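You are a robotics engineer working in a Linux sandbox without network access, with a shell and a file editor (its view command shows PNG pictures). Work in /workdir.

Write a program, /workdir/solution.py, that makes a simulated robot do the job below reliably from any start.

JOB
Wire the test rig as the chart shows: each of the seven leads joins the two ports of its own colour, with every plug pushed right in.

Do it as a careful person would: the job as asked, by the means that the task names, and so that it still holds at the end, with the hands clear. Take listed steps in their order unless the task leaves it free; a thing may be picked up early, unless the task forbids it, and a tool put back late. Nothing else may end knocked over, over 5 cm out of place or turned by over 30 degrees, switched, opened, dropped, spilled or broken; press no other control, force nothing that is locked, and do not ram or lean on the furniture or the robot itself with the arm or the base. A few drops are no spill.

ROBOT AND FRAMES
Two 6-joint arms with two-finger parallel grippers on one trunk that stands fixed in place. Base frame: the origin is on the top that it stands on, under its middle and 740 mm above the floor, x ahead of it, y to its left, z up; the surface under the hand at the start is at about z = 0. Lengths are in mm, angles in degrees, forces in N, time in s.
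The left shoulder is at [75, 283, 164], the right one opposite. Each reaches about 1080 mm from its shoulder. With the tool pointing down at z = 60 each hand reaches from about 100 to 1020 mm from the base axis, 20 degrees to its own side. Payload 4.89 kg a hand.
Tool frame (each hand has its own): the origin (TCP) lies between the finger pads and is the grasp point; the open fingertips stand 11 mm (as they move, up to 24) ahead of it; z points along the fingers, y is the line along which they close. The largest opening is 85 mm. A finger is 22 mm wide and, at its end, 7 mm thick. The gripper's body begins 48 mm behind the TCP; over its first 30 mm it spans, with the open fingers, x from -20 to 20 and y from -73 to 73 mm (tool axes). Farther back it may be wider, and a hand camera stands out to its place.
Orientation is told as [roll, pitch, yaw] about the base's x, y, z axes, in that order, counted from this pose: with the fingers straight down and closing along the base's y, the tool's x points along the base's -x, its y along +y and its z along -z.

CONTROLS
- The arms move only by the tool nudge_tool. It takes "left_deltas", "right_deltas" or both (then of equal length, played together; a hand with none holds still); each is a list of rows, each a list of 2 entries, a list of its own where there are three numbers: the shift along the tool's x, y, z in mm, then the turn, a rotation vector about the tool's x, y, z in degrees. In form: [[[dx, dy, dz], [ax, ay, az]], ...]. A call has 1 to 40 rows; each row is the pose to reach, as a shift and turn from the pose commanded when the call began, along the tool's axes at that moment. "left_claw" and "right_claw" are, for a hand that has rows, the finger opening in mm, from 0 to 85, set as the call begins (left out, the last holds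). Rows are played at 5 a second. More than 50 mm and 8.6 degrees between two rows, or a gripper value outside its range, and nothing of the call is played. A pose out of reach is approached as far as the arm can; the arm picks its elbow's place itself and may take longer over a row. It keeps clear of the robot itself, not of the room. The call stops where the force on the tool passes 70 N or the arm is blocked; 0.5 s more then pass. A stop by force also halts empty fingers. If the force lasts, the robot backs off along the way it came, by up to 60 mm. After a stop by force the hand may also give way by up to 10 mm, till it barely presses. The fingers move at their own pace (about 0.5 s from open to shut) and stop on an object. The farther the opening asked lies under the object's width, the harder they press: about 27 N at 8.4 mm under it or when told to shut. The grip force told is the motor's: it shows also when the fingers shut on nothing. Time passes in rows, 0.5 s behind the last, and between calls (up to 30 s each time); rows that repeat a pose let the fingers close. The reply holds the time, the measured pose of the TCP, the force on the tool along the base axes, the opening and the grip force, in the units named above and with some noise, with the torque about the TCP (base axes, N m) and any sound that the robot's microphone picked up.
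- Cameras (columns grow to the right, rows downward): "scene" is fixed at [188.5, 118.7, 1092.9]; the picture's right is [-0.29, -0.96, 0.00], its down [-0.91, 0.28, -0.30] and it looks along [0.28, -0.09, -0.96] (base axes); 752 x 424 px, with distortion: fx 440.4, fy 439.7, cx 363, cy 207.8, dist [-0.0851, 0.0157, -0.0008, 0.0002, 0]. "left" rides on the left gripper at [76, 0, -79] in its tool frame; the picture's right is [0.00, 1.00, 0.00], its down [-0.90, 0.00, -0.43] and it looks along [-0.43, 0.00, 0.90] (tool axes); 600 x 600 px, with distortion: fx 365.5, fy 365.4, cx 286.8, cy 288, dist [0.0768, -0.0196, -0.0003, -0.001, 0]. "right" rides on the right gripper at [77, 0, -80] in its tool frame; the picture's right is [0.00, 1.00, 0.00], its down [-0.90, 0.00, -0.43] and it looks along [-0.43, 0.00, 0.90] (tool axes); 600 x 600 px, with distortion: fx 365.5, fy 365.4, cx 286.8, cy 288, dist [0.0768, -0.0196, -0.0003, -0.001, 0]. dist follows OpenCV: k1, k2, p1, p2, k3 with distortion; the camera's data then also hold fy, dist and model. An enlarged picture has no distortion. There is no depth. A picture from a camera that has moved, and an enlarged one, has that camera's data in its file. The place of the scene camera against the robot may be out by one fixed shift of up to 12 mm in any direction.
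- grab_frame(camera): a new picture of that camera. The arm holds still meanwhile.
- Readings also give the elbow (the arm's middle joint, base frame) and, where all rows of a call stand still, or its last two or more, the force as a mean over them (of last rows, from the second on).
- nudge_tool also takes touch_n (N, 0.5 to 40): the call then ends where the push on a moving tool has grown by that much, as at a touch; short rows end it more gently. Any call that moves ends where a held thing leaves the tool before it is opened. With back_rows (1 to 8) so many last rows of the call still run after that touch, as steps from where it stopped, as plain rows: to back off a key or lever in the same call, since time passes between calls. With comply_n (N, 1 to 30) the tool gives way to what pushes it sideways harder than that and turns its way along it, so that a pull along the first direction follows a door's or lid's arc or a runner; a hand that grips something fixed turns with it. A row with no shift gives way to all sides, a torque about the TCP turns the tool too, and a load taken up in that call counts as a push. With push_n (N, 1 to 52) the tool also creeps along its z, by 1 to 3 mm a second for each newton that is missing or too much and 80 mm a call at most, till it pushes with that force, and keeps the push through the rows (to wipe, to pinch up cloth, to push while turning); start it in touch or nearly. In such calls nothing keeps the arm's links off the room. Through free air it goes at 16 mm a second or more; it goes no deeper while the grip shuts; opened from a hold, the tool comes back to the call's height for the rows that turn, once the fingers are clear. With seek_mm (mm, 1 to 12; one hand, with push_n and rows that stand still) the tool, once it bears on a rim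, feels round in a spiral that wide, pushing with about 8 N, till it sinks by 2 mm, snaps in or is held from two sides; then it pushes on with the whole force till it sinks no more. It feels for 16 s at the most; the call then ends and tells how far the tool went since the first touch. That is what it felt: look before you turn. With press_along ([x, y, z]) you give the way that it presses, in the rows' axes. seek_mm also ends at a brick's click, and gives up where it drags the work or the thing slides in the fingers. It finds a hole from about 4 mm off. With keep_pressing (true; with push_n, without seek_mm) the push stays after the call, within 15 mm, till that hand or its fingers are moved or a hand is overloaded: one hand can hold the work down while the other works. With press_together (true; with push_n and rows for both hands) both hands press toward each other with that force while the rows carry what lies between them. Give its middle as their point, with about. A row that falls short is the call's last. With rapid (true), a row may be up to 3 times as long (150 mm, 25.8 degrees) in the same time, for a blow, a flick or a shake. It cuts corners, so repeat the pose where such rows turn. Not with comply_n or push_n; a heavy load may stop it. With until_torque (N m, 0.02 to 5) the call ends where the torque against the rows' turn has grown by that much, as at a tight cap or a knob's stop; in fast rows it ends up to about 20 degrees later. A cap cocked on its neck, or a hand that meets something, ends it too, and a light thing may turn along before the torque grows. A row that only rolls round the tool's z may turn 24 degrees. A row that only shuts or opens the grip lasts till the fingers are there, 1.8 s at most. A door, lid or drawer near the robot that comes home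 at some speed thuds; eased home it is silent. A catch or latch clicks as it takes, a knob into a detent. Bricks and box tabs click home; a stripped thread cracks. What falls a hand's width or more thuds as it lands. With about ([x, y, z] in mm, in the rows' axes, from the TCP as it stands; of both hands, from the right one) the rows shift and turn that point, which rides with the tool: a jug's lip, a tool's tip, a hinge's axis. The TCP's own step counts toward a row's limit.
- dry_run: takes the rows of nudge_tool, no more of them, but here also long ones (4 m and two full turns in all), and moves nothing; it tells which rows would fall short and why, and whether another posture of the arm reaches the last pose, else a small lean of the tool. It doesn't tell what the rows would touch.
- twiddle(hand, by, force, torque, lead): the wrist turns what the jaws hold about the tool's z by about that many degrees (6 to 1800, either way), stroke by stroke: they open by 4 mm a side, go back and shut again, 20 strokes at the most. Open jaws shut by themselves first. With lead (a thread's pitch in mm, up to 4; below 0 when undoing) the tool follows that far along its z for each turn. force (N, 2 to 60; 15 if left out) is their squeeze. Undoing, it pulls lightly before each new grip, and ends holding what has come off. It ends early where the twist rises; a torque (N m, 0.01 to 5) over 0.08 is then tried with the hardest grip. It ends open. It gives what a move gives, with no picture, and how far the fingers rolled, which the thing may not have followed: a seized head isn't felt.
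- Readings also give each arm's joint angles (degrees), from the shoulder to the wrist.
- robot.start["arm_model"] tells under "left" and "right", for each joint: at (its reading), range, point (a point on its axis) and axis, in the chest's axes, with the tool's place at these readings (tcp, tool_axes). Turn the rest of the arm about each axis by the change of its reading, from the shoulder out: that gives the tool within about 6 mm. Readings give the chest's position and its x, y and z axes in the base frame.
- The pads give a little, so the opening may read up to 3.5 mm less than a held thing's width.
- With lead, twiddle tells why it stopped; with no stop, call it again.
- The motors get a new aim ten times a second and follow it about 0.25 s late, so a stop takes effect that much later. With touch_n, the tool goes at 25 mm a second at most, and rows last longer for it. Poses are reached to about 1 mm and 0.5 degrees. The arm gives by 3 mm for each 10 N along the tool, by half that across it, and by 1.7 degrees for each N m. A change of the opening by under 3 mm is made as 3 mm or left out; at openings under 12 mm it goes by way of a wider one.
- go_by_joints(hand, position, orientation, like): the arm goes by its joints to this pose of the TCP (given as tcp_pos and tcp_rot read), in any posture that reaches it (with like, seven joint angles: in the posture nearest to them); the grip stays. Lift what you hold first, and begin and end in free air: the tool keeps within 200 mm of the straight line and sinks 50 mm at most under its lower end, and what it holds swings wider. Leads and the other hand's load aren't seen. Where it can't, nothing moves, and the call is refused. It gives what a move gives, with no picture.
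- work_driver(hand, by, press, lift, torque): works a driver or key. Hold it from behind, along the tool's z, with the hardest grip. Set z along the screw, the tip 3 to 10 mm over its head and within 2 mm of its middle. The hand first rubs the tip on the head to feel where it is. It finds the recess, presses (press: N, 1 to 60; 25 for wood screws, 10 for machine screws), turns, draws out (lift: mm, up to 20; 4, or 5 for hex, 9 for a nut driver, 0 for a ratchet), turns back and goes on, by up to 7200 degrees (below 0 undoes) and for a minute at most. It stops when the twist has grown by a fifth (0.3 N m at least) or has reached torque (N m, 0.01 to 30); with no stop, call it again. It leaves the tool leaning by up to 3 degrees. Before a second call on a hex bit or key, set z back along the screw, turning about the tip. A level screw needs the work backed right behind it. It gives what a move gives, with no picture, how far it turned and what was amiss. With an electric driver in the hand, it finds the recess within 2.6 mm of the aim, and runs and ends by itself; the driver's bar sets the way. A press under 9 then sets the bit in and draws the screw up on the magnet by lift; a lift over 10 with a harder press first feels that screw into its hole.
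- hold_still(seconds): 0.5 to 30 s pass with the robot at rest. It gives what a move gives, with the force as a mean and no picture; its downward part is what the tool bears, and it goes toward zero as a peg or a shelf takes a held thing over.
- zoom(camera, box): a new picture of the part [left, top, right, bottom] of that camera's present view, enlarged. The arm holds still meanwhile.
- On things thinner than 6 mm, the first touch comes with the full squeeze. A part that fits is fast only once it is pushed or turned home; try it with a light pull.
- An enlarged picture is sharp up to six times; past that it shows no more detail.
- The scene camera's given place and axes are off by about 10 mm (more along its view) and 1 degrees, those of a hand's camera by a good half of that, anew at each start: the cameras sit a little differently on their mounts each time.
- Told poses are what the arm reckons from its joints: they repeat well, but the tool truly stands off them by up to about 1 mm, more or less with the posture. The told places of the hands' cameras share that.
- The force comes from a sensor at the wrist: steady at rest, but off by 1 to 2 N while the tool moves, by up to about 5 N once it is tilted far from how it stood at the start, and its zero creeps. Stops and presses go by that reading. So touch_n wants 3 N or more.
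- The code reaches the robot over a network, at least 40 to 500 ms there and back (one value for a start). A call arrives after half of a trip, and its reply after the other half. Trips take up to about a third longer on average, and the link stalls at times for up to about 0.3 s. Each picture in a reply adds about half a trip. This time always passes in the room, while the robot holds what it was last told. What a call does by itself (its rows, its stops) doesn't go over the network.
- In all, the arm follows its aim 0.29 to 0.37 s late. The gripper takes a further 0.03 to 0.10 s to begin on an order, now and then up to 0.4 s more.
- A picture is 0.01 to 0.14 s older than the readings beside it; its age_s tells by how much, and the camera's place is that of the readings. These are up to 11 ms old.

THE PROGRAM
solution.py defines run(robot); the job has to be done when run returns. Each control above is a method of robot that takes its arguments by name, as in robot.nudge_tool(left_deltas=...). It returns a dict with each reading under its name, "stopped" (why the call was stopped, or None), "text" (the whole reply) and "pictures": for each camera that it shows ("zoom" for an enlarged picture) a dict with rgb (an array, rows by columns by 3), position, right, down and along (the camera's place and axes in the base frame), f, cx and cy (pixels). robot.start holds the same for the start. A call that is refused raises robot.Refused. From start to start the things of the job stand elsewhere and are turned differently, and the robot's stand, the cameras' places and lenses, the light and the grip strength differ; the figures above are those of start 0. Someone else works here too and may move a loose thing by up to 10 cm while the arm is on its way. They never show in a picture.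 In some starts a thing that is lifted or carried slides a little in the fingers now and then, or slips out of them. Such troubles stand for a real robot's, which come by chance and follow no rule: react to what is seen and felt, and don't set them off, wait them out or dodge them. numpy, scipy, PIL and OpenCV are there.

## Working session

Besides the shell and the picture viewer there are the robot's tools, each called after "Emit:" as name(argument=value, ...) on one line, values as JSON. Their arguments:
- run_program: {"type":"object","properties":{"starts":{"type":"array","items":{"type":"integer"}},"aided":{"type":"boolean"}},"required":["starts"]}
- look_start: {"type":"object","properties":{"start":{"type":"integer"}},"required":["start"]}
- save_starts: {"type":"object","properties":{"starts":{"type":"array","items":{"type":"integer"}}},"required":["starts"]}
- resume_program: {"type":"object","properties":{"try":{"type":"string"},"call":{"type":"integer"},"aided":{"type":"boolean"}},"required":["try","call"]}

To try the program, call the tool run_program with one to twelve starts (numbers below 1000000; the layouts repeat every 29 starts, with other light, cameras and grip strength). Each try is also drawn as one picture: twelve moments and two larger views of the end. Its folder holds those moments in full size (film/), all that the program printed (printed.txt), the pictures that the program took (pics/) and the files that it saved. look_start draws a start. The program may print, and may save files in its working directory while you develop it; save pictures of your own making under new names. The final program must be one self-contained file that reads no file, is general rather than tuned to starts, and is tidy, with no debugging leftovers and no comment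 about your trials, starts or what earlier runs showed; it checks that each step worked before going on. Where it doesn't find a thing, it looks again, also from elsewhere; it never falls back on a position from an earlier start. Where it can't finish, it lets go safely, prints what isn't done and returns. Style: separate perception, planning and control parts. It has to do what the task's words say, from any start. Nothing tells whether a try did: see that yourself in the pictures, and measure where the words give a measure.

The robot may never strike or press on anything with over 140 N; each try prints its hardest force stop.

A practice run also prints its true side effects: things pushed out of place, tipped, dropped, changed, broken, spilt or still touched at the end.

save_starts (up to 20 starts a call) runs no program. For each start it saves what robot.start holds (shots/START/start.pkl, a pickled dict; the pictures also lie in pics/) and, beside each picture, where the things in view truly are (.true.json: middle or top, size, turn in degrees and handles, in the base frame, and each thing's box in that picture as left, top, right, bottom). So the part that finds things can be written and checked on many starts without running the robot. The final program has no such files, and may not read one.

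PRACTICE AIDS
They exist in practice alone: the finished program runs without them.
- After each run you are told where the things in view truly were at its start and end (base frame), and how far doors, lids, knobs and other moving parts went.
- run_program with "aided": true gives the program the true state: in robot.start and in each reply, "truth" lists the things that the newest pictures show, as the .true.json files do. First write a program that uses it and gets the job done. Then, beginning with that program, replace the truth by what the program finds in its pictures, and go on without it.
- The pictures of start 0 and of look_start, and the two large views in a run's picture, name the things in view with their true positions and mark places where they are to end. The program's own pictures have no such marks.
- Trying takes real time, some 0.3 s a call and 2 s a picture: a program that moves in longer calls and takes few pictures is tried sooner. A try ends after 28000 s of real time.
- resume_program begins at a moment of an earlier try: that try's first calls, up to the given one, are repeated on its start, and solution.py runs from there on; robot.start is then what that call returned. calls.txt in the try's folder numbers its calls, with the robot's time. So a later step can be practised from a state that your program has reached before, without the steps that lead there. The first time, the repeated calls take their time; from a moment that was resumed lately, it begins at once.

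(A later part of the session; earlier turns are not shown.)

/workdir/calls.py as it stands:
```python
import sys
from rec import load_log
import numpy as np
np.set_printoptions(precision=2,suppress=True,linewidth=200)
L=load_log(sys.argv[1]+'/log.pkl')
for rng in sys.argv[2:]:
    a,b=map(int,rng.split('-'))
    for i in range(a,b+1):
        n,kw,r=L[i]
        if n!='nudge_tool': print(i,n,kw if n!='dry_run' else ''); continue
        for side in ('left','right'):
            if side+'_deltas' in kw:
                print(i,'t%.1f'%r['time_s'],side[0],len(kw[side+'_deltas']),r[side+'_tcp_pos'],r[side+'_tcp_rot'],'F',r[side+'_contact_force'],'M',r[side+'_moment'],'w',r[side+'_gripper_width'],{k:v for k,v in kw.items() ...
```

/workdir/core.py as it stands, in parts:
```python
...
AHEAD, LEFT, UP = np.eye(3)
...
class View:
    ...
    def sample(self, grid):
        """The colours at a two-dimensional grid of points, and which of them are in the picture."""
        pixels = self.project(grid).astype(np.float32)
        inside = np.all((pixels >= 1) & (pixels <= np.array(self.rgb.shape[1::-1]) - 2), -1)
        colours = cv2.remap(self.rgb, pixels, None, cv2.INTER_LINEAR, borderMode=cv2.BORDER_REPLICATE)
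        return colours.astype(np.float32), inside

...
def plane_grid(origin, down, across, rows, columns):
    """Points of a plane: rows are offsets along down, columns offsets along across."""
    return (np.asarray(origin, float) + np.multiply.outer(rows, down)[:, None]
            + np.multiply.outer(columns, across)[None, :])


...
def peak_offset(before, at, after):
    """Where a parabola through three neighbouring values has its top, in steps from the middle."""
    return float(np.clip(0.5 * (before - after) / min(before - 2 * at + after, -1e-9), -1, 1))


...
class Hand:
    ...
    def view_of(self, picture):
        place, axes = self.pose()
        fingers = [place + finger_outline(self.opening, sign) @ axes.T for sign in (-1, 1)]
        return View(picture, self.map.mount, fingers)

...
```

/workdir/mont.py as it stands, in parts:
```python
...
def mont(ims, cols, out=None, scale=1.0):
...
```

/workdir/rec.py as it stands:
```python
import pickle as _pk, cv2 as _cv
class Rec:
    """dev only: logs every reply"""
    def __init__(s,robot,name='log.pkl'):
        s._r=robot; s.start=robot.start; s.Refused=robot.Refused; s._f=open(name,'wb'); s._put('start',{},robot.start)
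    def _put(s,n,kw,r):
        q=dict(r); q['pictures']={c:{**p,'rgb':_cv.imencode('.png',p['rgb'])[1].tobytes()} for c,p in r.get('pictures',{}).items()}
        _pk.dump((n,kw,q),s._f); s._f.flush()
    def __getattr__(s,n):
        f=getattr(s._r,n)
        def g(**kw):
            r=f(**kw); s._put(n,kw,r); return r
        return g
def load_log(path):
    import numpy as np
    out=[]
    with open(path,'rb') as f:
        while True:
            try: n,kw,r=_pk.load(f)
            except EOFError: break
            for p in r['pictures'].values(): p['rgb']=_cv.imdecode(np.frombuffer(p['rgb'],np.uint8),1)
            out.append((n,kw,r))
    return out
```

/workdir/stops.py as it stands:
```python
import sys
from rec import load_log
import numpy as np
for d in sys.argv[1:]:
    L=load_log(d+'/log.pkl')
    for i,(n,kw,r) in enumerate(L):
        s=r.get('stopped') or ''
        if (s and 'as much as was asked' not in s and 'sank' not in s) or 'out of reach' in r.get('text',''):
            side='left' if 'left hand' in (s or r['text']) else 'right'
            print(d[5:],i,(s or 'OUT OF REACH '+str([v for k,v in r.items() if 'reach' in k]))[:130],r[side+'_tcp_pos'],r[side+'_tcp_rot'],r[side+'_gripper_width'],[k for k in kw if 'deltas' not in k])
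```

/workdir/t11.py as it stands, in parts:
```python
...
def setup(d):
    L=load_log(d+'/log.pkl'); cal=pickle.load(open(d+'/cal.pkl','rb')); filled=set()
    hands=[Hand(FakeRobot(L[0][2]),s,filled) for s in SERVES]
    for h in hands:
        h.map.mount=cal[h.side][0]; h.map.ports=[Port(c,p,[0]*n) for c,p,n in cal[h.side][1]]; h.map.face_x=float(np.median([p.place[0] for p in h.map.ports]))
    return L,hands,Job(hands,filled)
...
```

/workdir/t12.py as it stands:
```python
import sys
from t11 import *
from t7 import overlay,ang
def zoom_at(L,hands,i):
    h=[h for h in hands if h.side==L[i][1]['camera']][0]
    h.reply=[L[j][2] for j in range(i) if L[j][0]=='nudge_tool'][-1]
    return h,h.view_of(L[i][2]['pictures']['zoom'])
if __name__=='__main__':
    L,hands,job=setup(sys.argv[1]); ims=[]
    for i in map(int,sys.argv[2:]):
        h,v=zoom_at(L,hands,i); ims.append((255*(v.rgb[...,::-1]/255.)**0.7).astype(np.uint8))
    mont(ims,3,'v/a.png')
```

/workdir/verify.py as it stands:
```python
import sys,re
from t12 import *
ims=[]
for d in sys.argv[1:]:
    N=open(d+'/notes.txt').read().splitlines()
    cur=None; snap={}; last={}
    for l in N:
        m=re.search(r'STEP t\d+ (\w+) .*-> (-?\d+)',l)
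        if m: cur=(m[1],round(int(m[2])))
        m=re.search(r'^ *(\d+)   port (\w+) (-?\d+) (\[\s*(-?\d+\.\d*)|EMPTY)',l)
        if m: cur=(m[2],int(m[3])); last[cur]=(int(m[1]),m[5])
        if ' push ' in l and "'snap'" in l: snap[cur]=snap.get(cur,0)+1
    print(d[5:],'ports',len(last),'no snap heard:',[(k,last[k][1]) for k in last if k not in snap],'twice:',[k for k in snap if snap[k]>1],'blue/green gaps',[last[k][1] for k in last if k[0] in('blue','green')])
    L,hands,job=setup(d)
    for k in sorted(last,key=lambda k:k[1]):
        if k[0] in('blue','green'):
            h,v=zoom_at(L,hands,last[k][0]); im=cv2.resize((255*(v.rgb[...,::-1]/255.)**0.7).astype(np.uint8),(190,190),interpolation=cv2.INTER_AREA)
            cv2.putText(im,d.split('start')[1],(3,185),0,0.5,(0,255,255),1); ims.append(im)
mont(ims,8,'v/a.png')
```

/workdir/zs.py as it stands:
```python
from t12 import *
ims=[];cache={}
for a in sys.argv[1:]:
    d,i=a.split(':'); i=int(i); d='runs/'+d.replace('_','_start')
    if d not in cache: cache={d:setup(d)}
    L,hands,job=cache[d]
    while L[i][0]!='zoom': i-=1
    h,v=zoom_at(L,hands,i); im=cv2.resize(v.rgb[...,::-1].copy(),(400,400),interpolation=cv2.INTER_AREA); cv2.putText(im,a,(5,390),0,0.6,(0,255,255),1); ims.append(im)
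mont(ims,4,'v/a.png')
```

```bash
cd /workdir; python3 stops.py runs/030_start* | grep -v 'OUT OF' | cut -c1-250; python3 verify.py runs/030_start*; echo; grep -n -A8 'black.*-> 29' runs/030_start43/notes.txt | cut -c1-150; grep 'port black' runs/030_start43/notes.txt; echo;  grep -A9 'black.*-> 29' runs/030_start35/notes.txt | cut -c1-150; grep 'port black' runs/030_start35/notes.txt
```

```text
030_start75 660 stopped in row 9 (right hand): the held thing left the tool; the commanded pose is now the measured one [262.9, -219.9, 84.4] [0.1, -17.4, -31.7] 0.0 ['touch_n']
030_start85 462 stopped in row 4 (right hand): the force on the tool passed its limit at 113 N (the readings are from after the stop); the command [379.6, -183.4, 141.2] [-3.5, 9.4, -1.0] 77.7 ['left_claw', 'right_claw']
030_start29 ports 14 no snap heard: [] twice: [] blue/green gaps ['0.1', '1.3', '-0.2', '0.2']
030_start32 ports 14 no snap heard: [] twice: [] blue/green gaps ['-0.3', '0.3', '0.4', '-0.3']
030_start35 ports 14 no snap heard: [] twice: [] blue/green gaps ['-0.8', '1.1', '1.5', '-0.4']
030_start38 ports 14 no snap heard: [] twice: [] blue/green gaps ['-0.8', '1.2', '0.6', '0.5']
030_start43 ports 14 no snap heard: [] twice: [] blue/green gaps ['-1.4', '1.5', '1.3', '0.5']
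030_start45 ports 14 no snap heard: [] twice: [] blue/green gaps ['0.3', '1.2', '0.4', '-0.1']
030_start50 ports 14 no snap heard: [] twice: [] blue/green gaps ['-0.2', '0.3', '0.3', '-0.5']
030_start51 ports 14 no snap heard: [] twice: [] blue/green gaps ['0.2', '1.5', '0.2', '0.1']
030_start63 ports 14 no snap heard: [] twice: [] blue/green gaps ['-0.8', '1.2', '0.', '-0.6']
030_start75 ports 14 no snap heard: [] twice: [] blue/green gaps ['0.1', '1.3', '0.7', '-1.']
030_start82 ports 14 no snap heard: [] twice: [] blue/green gaps ['0.7', '1.2', '0.3', '0.8']
030_start85 ports 14 no snap heard: [] twice: [] blue/green gaps ['-0.1', '0.9', '0.6', '-1.']

83: 452 STEP t672 black [277.1 258.7] yaw 139 sc 0.55 -> 299 tilt 12 open 20 cost 1.6 sb 19 entry [ 1.9 -7. ]
84- 457   find [-0.1  1.6 -0. ] [-17.4   3.6] q0.43
85- 461   grip z 2.5 w 4.5 tilt 12 41.2
86- 461  ! plug_in the fingers hold something else than the plug's body
87- 472 STEP t706 white [434.9  94.7] yaw 11 sc 0.84 -> 90 tilt 21 open 21 cost 4.8 sb 25 entry [0. 0.]
88- 477   find [-0.7  0.3  0.3] [ 0.8 -0.9] q0.64
89- 481   grip z 1.4 w 11.2 tilt 22 40.6
90- 482   fit [0.6 0.2 0.1] [ 1.  -0.6] q0.68
91- 487   again 0.7 [ 0.3  0.3 -0.2] [-0.   0.1] 0.7 
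--
106: 567 STEP t843 black [281.  278.9] yaw 149 sc 0.58 -> 299 tilt 12 open 20 cost 52.6 sb 16 entry [ 3.  -6.5]
107- 572   find [-5.7  0.1 -0.1] [-6.2 -3.7] q0.44
108- 576   grip z 1.1 w 3.6 tilt 6 40.6
109- 576  ! plug_in the fingers hold something else than the plug's body
110: 587 STEP t878 black [437.3 200.8] yaw -17 sc 0.57 -> 299 tilt 18 open 20 cost 9.5 sb 28 entry [-4.5 26.5]
111- 590  ! plug_in stopped in row 10 (left hand): the force on the tool changed by as much as was asked; the 
112- 601 STEP t899 black [439.1 199.9] yaw -15 sc 0.55 ('SHIFT', array([-30.,  50.,   0.])) tilt 10 open 20 cost 47.0 sb 32 entry [-5.5 26.3]
113- 609   grip z 2.0 w 3.6 tilt 10 38.0
114- 622 STEP t931 black [447.8 262.4] yaw 13 sc 0.79 ('SHIFT', array([-60.,  60.,   0.])) tilt 0 open 17 cost 38.5 sb 58 entry [-5.9 -1. ]
115- 630   grip z 0.3 w 2.8 tilt 0 41.1
116: 643 STEP t964 black [397.9 336.5] yaw 27 sc 0.94 -> 299 tilt 12 open 20 cost 0.5 sb 19 entry [0. 0.]
117- 648   find [ 1.  -0.2  0.2] [ 0.5 -0.2] q0.56
118- 652   grip z 1.2 w 10.4 tilt 13 40.7
119- 653   fit [0.  0.1 0.1] [0.7 0.4] q0.62
120- 658   again 0.64 [-0.2  0.2 -0.2] [ 0.6 -0.1] 0.65 
121- 659   start 3.4 [-9.1 -1.2  1.2]
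122- 664   push [19, 19, 21] over 2.3 ['snap'] 
123- 667   port green -388 [-1.4 -0.3  0.2] [-0.5 -0.6] q0.63
124- 669   port blue -281 [ 1.5 -0.1 -0.8] [ 0.7 -0.5] q0.67
 692   port black 214 [-0.8 -0.2  0.1] [ 0.3 -2. ] q0.58
 694   port black 299 [ 0.5 -0.3 -0.6] [ 2.6 -0.9] q0.57

 228 STEP t347 black [424.5 287.1] yaw -8 sc 0.82 -> 299 tilt 12 open 20 cost 0.5 sb 19 entry [0. 0.]
 233   find [ 0.6 -1.   0. ] [-0.8 -0.2] q0.62
 237   grip z 1.4 w 10.0 tilt 11 31.7
 238   fit [-0.4  1.  -0. ] [-0.9 -0.1] q0.66
 242   again 0.65 [ 0.4 -0.3 -0.2] [0.1 0. ] 0.65 
 243   start 2.9 [-11.4   2.    2.5]
 247   push [22, 19] over -0.0 ['snap'] 
 256 STEP t392 red [ 351.4 -145.3] yaw -17 sc 0.91 -> -102 tilt 12 open 21 cost 0.5 sb 19 entry [0. 0.]
 262   find [0.8 0.6 0.3] [-0.   0.9] q0.60
 266   grip z 1.4 w 11.2 tilt 12 32.0
 753   port black 215 [-0.3 -0.5  0. ] [-0.5 -0.5] q0.52
 755   port black 299 [ 0.  -0.1 -0.7] [2.3 1.8] q0.60
```

```bash
cd /workdir && python3 zs.py 030_43:694 030_35:755 030_43:457 030_43:572; python3 calls.py runs/030_start43 693-700 | cut -c1-200; python3 calls.py runs/030_start35 754-760 | cut -c1-200; echo; grep -B2 -A3 '^ 4[45].*STEP' runs/030_start85/notes.txt | cut -c1-150;  python3 calls.py runs/030_start85 452-466 | cut -c1-220
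```

```text
693 t1044.0 l 3 [430.0, 298.7, 87.2] [0.2, -17.2, 0.1] F [0.8, -1.9, -0.3] M [0.23, 0.09, 0.1] w 28.0 {'left_claw': 28.0}  
694 zoom {'camera': 'left', 'box': [206, 234, 365, 393]}
695 t1046.4 l 3 [430.0, 386.1, 87.2] [-0.1, -17.2, 0.1] F [0.4, -1.8, -0.6] M [0.23, 0.02, 0.09] w 33.9 {'left_claw': 34.0}  
696 zoom {'camera': 'left', 'box': [206, 234, 365, 393]}
697 t1048.9 l 4 [380.6, 385.5, 220.5] [0.3, 0.0, 0.1] F [0.3, -0.2, -0.8] M [0.06, 0.04, 0.02] w 85.1 {'left_claw': 85.0, 'right_claw': 85.0}  
697 t1048.9 r 4 [380.4, -388.1, 219.8] [-0.2, 0.0, 0.3] F [-1.5, 1.2, -1.1] M [-0.16, -0.23, 0.02] w 85.1 {'left_claw': 85.0, 'right_claw': 85.0}  
754 t1261.3 l 3 [429.8, 299.5, 87.5] [0.0, -17.1, 0.2] F [0.0, 0.6, -0.7] M [-0.06, -0.03, -0.07] w 28.1 {'left_claw': 28.0}  
755 zoom {'camera': 'left', 'box': [204, 249, 362, 407]}
756 t1263.8 l 3 [429.6, 385.9, 88.0] [0.0, -17.0, 0.2] F [-0.6, 0.9, -0.4] M [-0.11, -0.09, -0.06] w 34.0 {'left_claw': 34.0}  
757 zoom {'camera': 'left', 'box': [206, 249, 363, 406]}
758 t1266.7 l 4 [379.8, 385.0, 220.4] [0.1, -0.3, 0.1] F [-0.3, 1.5, -0.3] M [-0.19, -0.02, 0.0] w 85.2 {'left_claw': 85.0, 'right_claw': 85.0}  
758 t1266.7 r 4 [380.6, -388.7, 220.3] [0.1, 0.2, 0.2] F [-0.5, -0.8, 0.9] M [0.14, -0.08, -0.02] w 85.2 {'left_claw': 85.0, 'right_claw': 85.0}  

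 435   start 5.2 [-5.3 -0.1  0.9]
 438   push [12] over -0.1 ['snap'] 
 447 STEP t767 blue [ 408.2 -268.5] yaw -12 sc 0.93 ('SHIFT', array([-60.,  60.,   0.])) tilt 0 open 30 cost 33.3 sb 8 entry [ -2.4 -11.8]
 456   grip z 0.9 w 20.0 tilt 0 44.2
 470 STEP t813 blue [ 365.3 -223.8] yaw -14 sc 0.88 -> -331 tilt 21 open 30 cost 5.4 sb 19 entry [ -9.6 -14.2]
 476   find [-0.1  0.5  0.4] [-0.7  1.2] q0.39
452 t781.1 r 2 [400.4, -266.6, 41.0] [0.0, 0.0, -11.7] F [0.5, -0.1, -0.8] M [0.01, 0.06, -0.01] w 29.9 {'right_claw': 30.0}  
453 t782.3 r 1 [400.4, -266.7, 36.4] [0.0, 0.0, -11.7] F [-0.3, 0.2, -0.3] M [-0.01, -0.05, -0.01] w 29.9 {'touch_n': 8.0}  
454 t784.8 r 8 [401.0, -267.0, 24.7] [0.1, 0.0, -11.7] F [0.2, -0.4, 0.7] M [0.04, 0.01, -0.01] w 29.9 {'touch_n': 4.5}  row 8 (right hand): the force on the tool changed
455 t786.0 r 1 [401.0, -267.0, 24.8] [0.1, 0.0, -11.7] F [-0.1, -0.4, -0.1] M [0.05, -0.02, -0.02] w 29.9 {}  
456 t787.5 r 2 [401.0, -267.0, 24.9] [0.1, 0.0, -11.7] F [0.2, 0.1, 0.1] M [-0.04, -0.01, -0.02] w 20.0 {'right_claw': 0.0}  
457 t791.2 r 10 [397.7, -278.8, 82.9] [0.1, 0.0, -11.7] F [0.0, 0.3, -1.5] M [-0.03, 0.02, -0.02] w 20.0 {'touch_n': 7.0}  
458 t795.8 r 12 [339.9, -207.2, 82.2] [-0.3, -0.1, 0.1] F [1.9, -1.1, -1.4] M [0.01, -0.07, -0.02] w 20.0 {'touch_n': 7.0}  
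459 t799.0 r 10 [340.5, -207.4, 25.7] [-0.1, -0.1, 0.0] F [2.0, -0.7, 2.2] M [0.04, -0.09, -0.03] w 20.0 {'touch_n': 5.0}  
460 t800.5 r 2 [340.6, -206.7, 25.7] [-0.1, -0.2, -0.1] F [2.6, -1.0, 2.2] M [0.05, -0.09, -0.06] w 27.5 {'right_claw': 28.0}  
461 t805.1 r 6 [337.0, -207.5, 106.2] [-0.4, -0.7, -0.2] F [7.0, -0.8, -3.5] M [-0.17, -0.13, -0.15] w 27.5 {'touch_n': 10.0}  row 6 (right hand): the force on the tool changed
462 t806.7 l 5 [406.0, 334.0, 223.8] [0.1, 11.7, 0.1] F [0.7, 0.2, -0.4] M [-0.02, 0.15, 0.01] w 84.7 {'left_claw': 85.0, 'right_claw': 85.0}  row 4 (right hand): the force on the tool passed 
462 t806.7 r 5 [379.6, -183.4, 141.2] [-3.5, 9.4, -1.0] F [0.8, -0.3, -0.4] M [0.05, 0.14, -0.01] w 77.7 {'left_claw': 85.0, 'right_claw': 85.0}  row 4 (right hand): the force on the tool passed 
463 grab_frame {'camera': 'left'}
464 grab_frame {'camera': 'right'}
465 t809.7 l 5 [430.6, 169.0, 225.2] [0.2, 24.8, -0.2] F [1.1, 0.7, -0.7] M [-0.14, 0.25, 0.06] w 84.7 {'left_claw': 85.0, 'right_claw': 85.0}  
465 t809.7 r 5 [430.9, -272.9, 225.1] [-0.1, 25.0, -0.3] F [-0.1, 0.5, -0.9] M [-0.08, 0.09, 0.01] w 85.1 {'left_claw': 85.0, 'right_claw': 85.0}  
466 grab_frame {'camera': 'left'}Traceback (most recent call last):
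  File "/workdir/calls.py", line 9, in <module>
    n,kw,r=L[i]
           ~^^^
IndexError: list index out of range
Traceback (most recent call last):
  File "/workdir/calls.py", line 9, in <module>
    n,kw,r=L[i]
           ~^^^
IndexError: list index out of range
```

View /workdir/v/a.png

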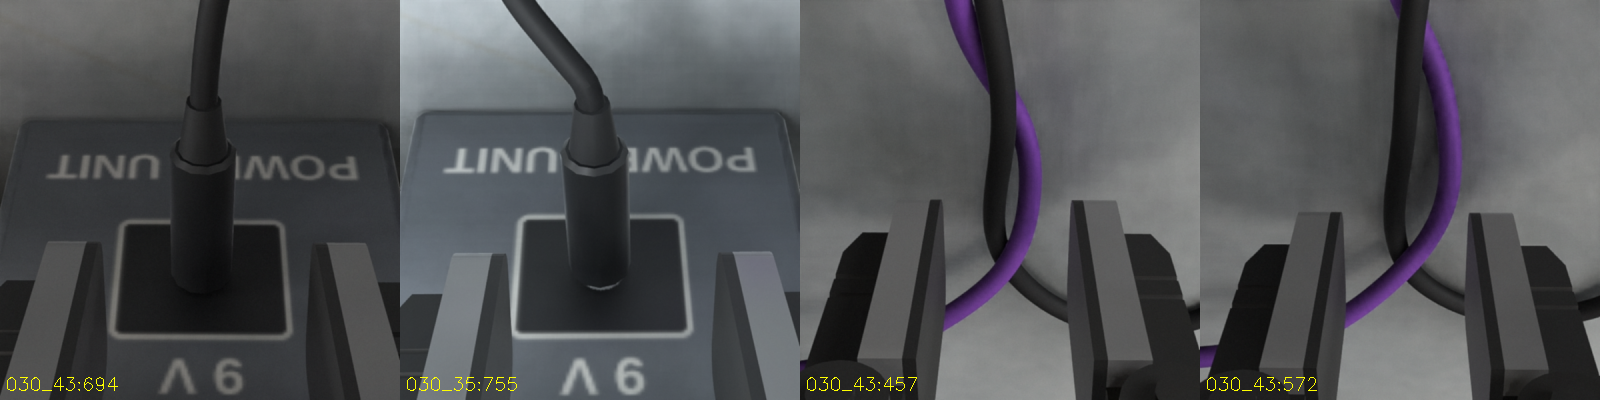

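View /workdir/runs/030_start43/film.png

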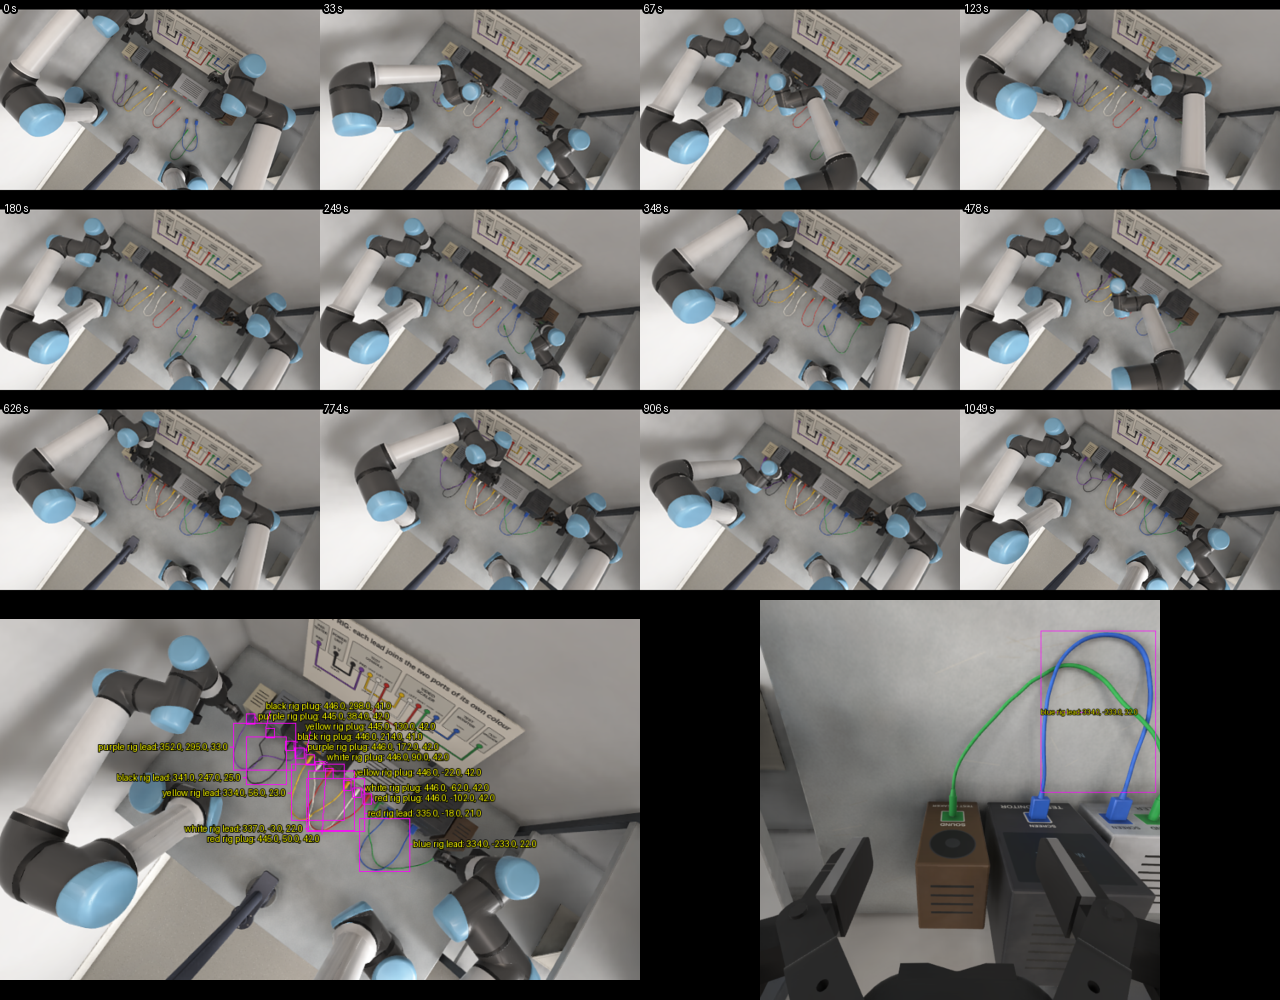

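```bash
cd /workdir && python3 - <<'E'
from t12 import *
import re,glob
ims=[]
for d in ['runs/030_start35','runs/027_start6','runs/030_start43','runs/030_start50','runs/030_start63','runs/030_start29','runs/028_start47','runs/027_start12']:
    L,hands,job=setup(d)
    l=[l for l in open(d+'/notes.txt') if 'port black' in l][-1]; i=int(l.split()[0]); print(d,l.strip())
    h,v=zoom_at(L,hands,i); im=(255*(v.rgb[...,::-1]/255.)**0.6).astype(np.uint8)
    im=cv2.resize(im[130:530,100:500],(390,390)); cv2.putText(im,d[9:],(5,380),0,0.6,(0,255,255),1); ims.append(im)
mont(ims,4,'v/a.png')
E
grep -E 'STEP|!' runs/030_start35/notes.txt | sed -n '5,40p' | cut -c1-140
```

```text
runs/030_start35 755   port black 299 [ 0.  -0.1 -0.7] [2.3 1.8] q0.60
runs/027_start6 637   port black 297 [ 0.1 -0.   0.1] [-0.2 -1. ] q0.57
runs/030_start43 694   port black 299 [ 0.5 -0.3 -0.6] [ 2.6 -0.9] q0.57
runs/030_start50 519   port black 347 [ 0.4  0.1 -0.1] [-0.5  0.3] q0.55
runs/030_start63 729   port black 248 [ 1.7 -0.  -0.5] [1.7 0.5] q0.57
runs/030_start29 621   port black 298 [ 0.5  0.3 -0.9] [1.4 0.8] q0.60
runs/028_start47 508   port black 399 [ 0.5 -0.2 -0. ] [0.1 0.7] q0.55
runs/027_start12 524   port black 248 [ 1.3 -0.6 -0.5] [ 1.8 -0.3] q0.55
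 197 STEP t295 yellow [419.4  73.2] yaw 8 sc 0.91 -> -21 tilt 12 open 21 cost 0.5 sb 19 entry [0. 0.]
 228 STEP t347 black [424.5 287.1] yaw -8 sc 0.82 -> 299 tilt 12 open 20 cost 0.5 sb 19 entry [0. 0.]
 256 STEP t392 red [ 351.4 -145.3] yaw -17 sc 0.91 -> -102 tilt 12 open 21 cost 0.5 sb 19 entry [0. 0.]
 285 STEP t441 blue [ 354.5 -197. ] yaw 5 sc 0.92 -> -281 tilt 21 open 30 cost 2.8 sb 19 entry [0. 0.]
 313 STEP t492 blue [ 327.8 -144.8] yaw 49 sc 0.90 -> -186 tilt 12 open 30 cost 1.1 sb 19 entry [ 3.  -2.6]
 344 STEP t549 green [ 445.  -324.7] yaw -14 sc 0.75 ('SHIFT', array([-40., -60.,   0.])) tilt 0 open 17 cost 39.4 sb 58 entry [-7.4 -6.7]
 366 STEP t588 green [ 415.5 -377. ] yaw -13 sc 0.87 -> -143 tilt 12 open 19 cost 1.1 sb 19 entry [0. 0.]
 394 STEP t646 yellow [410.2 139.5] yaw 6 sc 0.90 -> 131 tilt 12 open 21 cost 0.5 sb 19 entry [0. 0.]
 422 STEP t691 white [318.3  56.7] yaw -11 sc 0.74 -> 91 tilt 12 open 21 cost 1.5 sb 19 entry [ 5.9 -1.2]
 452 STEP t740 red [416.  -62.4] yaw -8 sc 0.92 -> 50 tilt 12 open 21 cost 0.5 sb 19 entry [0. 0.]
 481 STEP t791 white [395.4 160.3] yaw 13 sc 0.69 -> -61 tilt 12 open 21 cost 0.5 sb 19 entry [0. 0.]
 509 STEP t845 purple [451.9 333.8] yaw 23 sc 0.70 ('SHIFT', array([  0., -50.,   0.])) tilt 0 open 17 cost 47.1 sb 90 entry [-14.8  19.8]
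 517  ! grip the fingers shut on nothing
 517  ! shift_plug the fingers shut on nothing
 528 STEP t876 purple [453.2 345.7] yaw 31 sc 0.70 ('SHIFT', array([  0., -50.,   0.])) tilt 0 open 17 cost 50.6 sb 90 entry [-23.6  19.3]
 536  ! grip the fingers shut on nothing
 536  ! shift_plug the fingers shut on nothing
 547 STEP t908 purple [456.  340.8] yaw 28 sc 0.73 ('SHIFT', array([-50.,   0.,   0.])) tilt 10 open 17 cost 52.4 sb 66 entry [-15.4  14.1]
 555  ! grip the fingers shut on nothing
 555  ! shift_plug the fingers shut on nothing
 566 STEP t938 purple [455.8 340.6] yaw 34 sc 0.79 ('SHIFT', array([-70.,  40.,   0.])) tilt 0 open 17 cost 43.2 sb 74 entry [-14.4   0.8]
 574  ! grip the fingers shut on nothing
 574  ! shift_plug the fingers shut on nothing
 585 STEP t968 purple [455.8 340.6] yaw 35 sc 0.78 ('SHIFT', array([-50.,  40.,   0.])) tilt 10 open 17 cost 44.8 sb 66 entry [-14.4   0.3]
 593  ! grip the fingers shut on nothing
 593  ! shift_plug the fingers shut on nothing
 604 STEP t1000 purple [455.5 341.1] yaw 37 sc 0.78 ('SHIFT', array([-30., -40.,   0.])) tilt 0 open 17 cost 46.4 sb 82 entry [-14.4   0.6]
 612  ! grip the fingers shut on nothing
 612  ! shift_plug the fingers shut on nothing
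 623 STEP t1031 purple [456.2 340.3] yaw 34 sc 0.78 ('SHIFT', array([-30., -40.,   0.])) tilt 0 open 17 cost 50.1 sb 144 entry [-12.6   7. ]
 644 STEP t1066 purple [449.8 336.2] yaw 37 sc 0.85 ('SHIFT', array([-30., -40.,   0.])) tilt 0 open 17 cost 48.1 sb 129 entry [-7.3  6.9]
 665 STEP t1099 purple [449.4 335. ] yaw 34 sc 0.86 ('SHIFT', array([-30., -40.,   0.])) tilt 0 open 17 cost 49.1 sb 121 entry [-7.6  6.5]
 686 STEP t1132 purple [444.9 336.9] yaw 36 sc 0.90 ('SHIFT', array([-50., -10.,   0.])) tilt 20 open 17 cost 44.7 sb 50 entry [-10.1  -6.5]
 707 STEP t1168 purple [399.8 324.9] yaw 35 sc 0.93 -> 173 tilt 12 open 26 cost 2.8 sb 19 entry [ 7.  -9.8]
```

View /workdir/v/a.png

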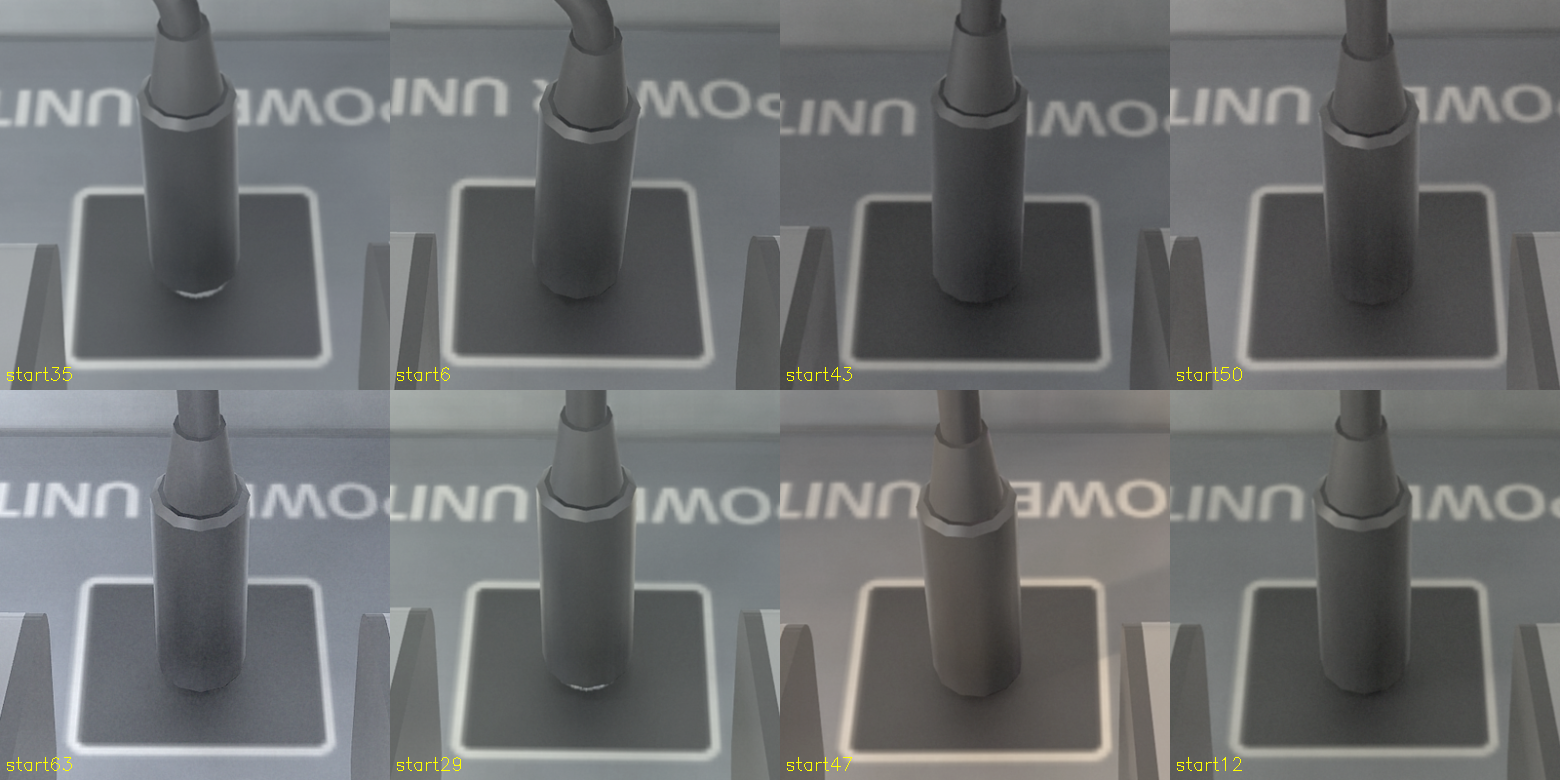

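```bash
cd /workdir && cat > track.py <<'E'
from t12 import *
d=sys.argv[1]; y=float(sys.argv[2]); L,hands,job=setup(d); port=min(job.ports,key=lambda p:abs(p.place[1]-y)); h=job.hand_for[port.colour]
steps_=[int(l.split()[0]) for l in open(d+'/notes.txt') if 'STEP' in l and int(l.split()[0])>int(sys.argv[3])]
ims=[];ref=None
for i in steps_:
    vs=[]
    for j in [j for j in range(i+1) if L[j][0]=='grab_frame' and L[j][1]['camera']==h.side][-3:]:
        h.reply=[L[k][2] for k in range(j) if L[k][0]=='nudge_tool'][-1]; vs.append(h.view_of(L[j][2]['pictures'][h.side]))
    v=min(vs,key=lambda v:abs(v.place[1]-y))
    g=plane_grid(port.place+[6,20,0],-AHEAD,-LEFT,np.arange(0,90,.25),np.arange(0,40,.25))
    im=v.sample(g)[0]; gr=im.mean(2)
    if ref is None: ref=gr
    def sh(a,b,c,e):
        m=cv2.matchTemplate(gr[a-12:b+12,c-12:e+12],ref[a:b,c:e],cv2.TM_CCOEFF_NORMED); r,k=np.unravel_index(m[1:-1,1:-1].argmax(),(23,23)); r+=1;k+=1
        return np.array([r-12+peak_offset(*m[r-1:r+2,k]),k-12+peak_offset(*m[r,k-1:k+2])])*.25
    print(i,v.place,'plug',sh(100,175,50,110).round(2).tolist(),'panel',sh(12,60,12,148).round(2).tolist())
    im=(255*(im[...,::-1]/255.)**0.7).astype(np.uint8); cv2.putText(im,str(i),(5,350),0,0.6,(0,255,255),1); ims.append(im)
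mont(ims,10,'v/a.png')
E
python3 track.py runs/030_start35 299 250
```

```text
256 [393.6 220.7 330.3] plug [-0.0, 0.0] panel [0.0, 0.0]
285 [392.5 220.3 329.9] plug [-0.11, 0.42] panel [0.14, 0.5]
313 [393.6 219.8 330.9] plug [-0.22, 0.03] panel [0.08, 0.11]
344 [393.5 219.1 330. ] plug [-0.33, -0.1] panel [-0.05, 0.02]
366 [393.9 219.4 330. ] plug [-0.4, 0.11] panel [0.05, 0.2]
394 [393.5 219.8 330.1] plug [0.1, 0.14] panel [0.14, 0.23]
422 [394.1 219.5 330.2] plug [-0.52, 0.19] panel [-0.18, 0.26]
452 [393.  220.6 329.7] plug [-0.32, 0.12] panel [0.06, 0.19]
481 [393.7 221.8 330.8] plug [-0.26, -0.04] panel [0.02, 0.04]
509 [393.1 220.3 330.3] plug [-0.19, 0.14] panel [-0.03, 0.26]
528 [393.2 219.9 330.9] plug [0.19, 0.4] panel [0.08, 0.02]
547 [394.2 219.6 330.6] plug [-0.13, 1.0] panel [0.08, 0.29]
566 [393.2 219.6 330.2] plug [-0.59, 1.85] panel [0.09, 0.56]
585 [393.  220.1 330.4] plug [-0.68, 1.6] panel [0.12, 0.18]
604 [394.2 220.  330.4] plug [-1.02, 1.52] panel [-0.16, 0.29]
623 [394.4 219.6 330.4] plug [-0.47, 1.5] panel [0.22, 0.39]
644 [392.9 219.2 330.7] plug [-0.53, 1.26] panel [0.2, 0.45]
665 [393.1 219.6 330.3] plug [-0.55, 1.14] panel [-0.15, 0.27]
686 [393.5 219.2 330.5] plug [-0.03, 1.23] panel [-0.06, 0.46]
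707 [393.3 220.2 330.2] plug [0.05, 1.6] panel [0.26, 0.5]
```

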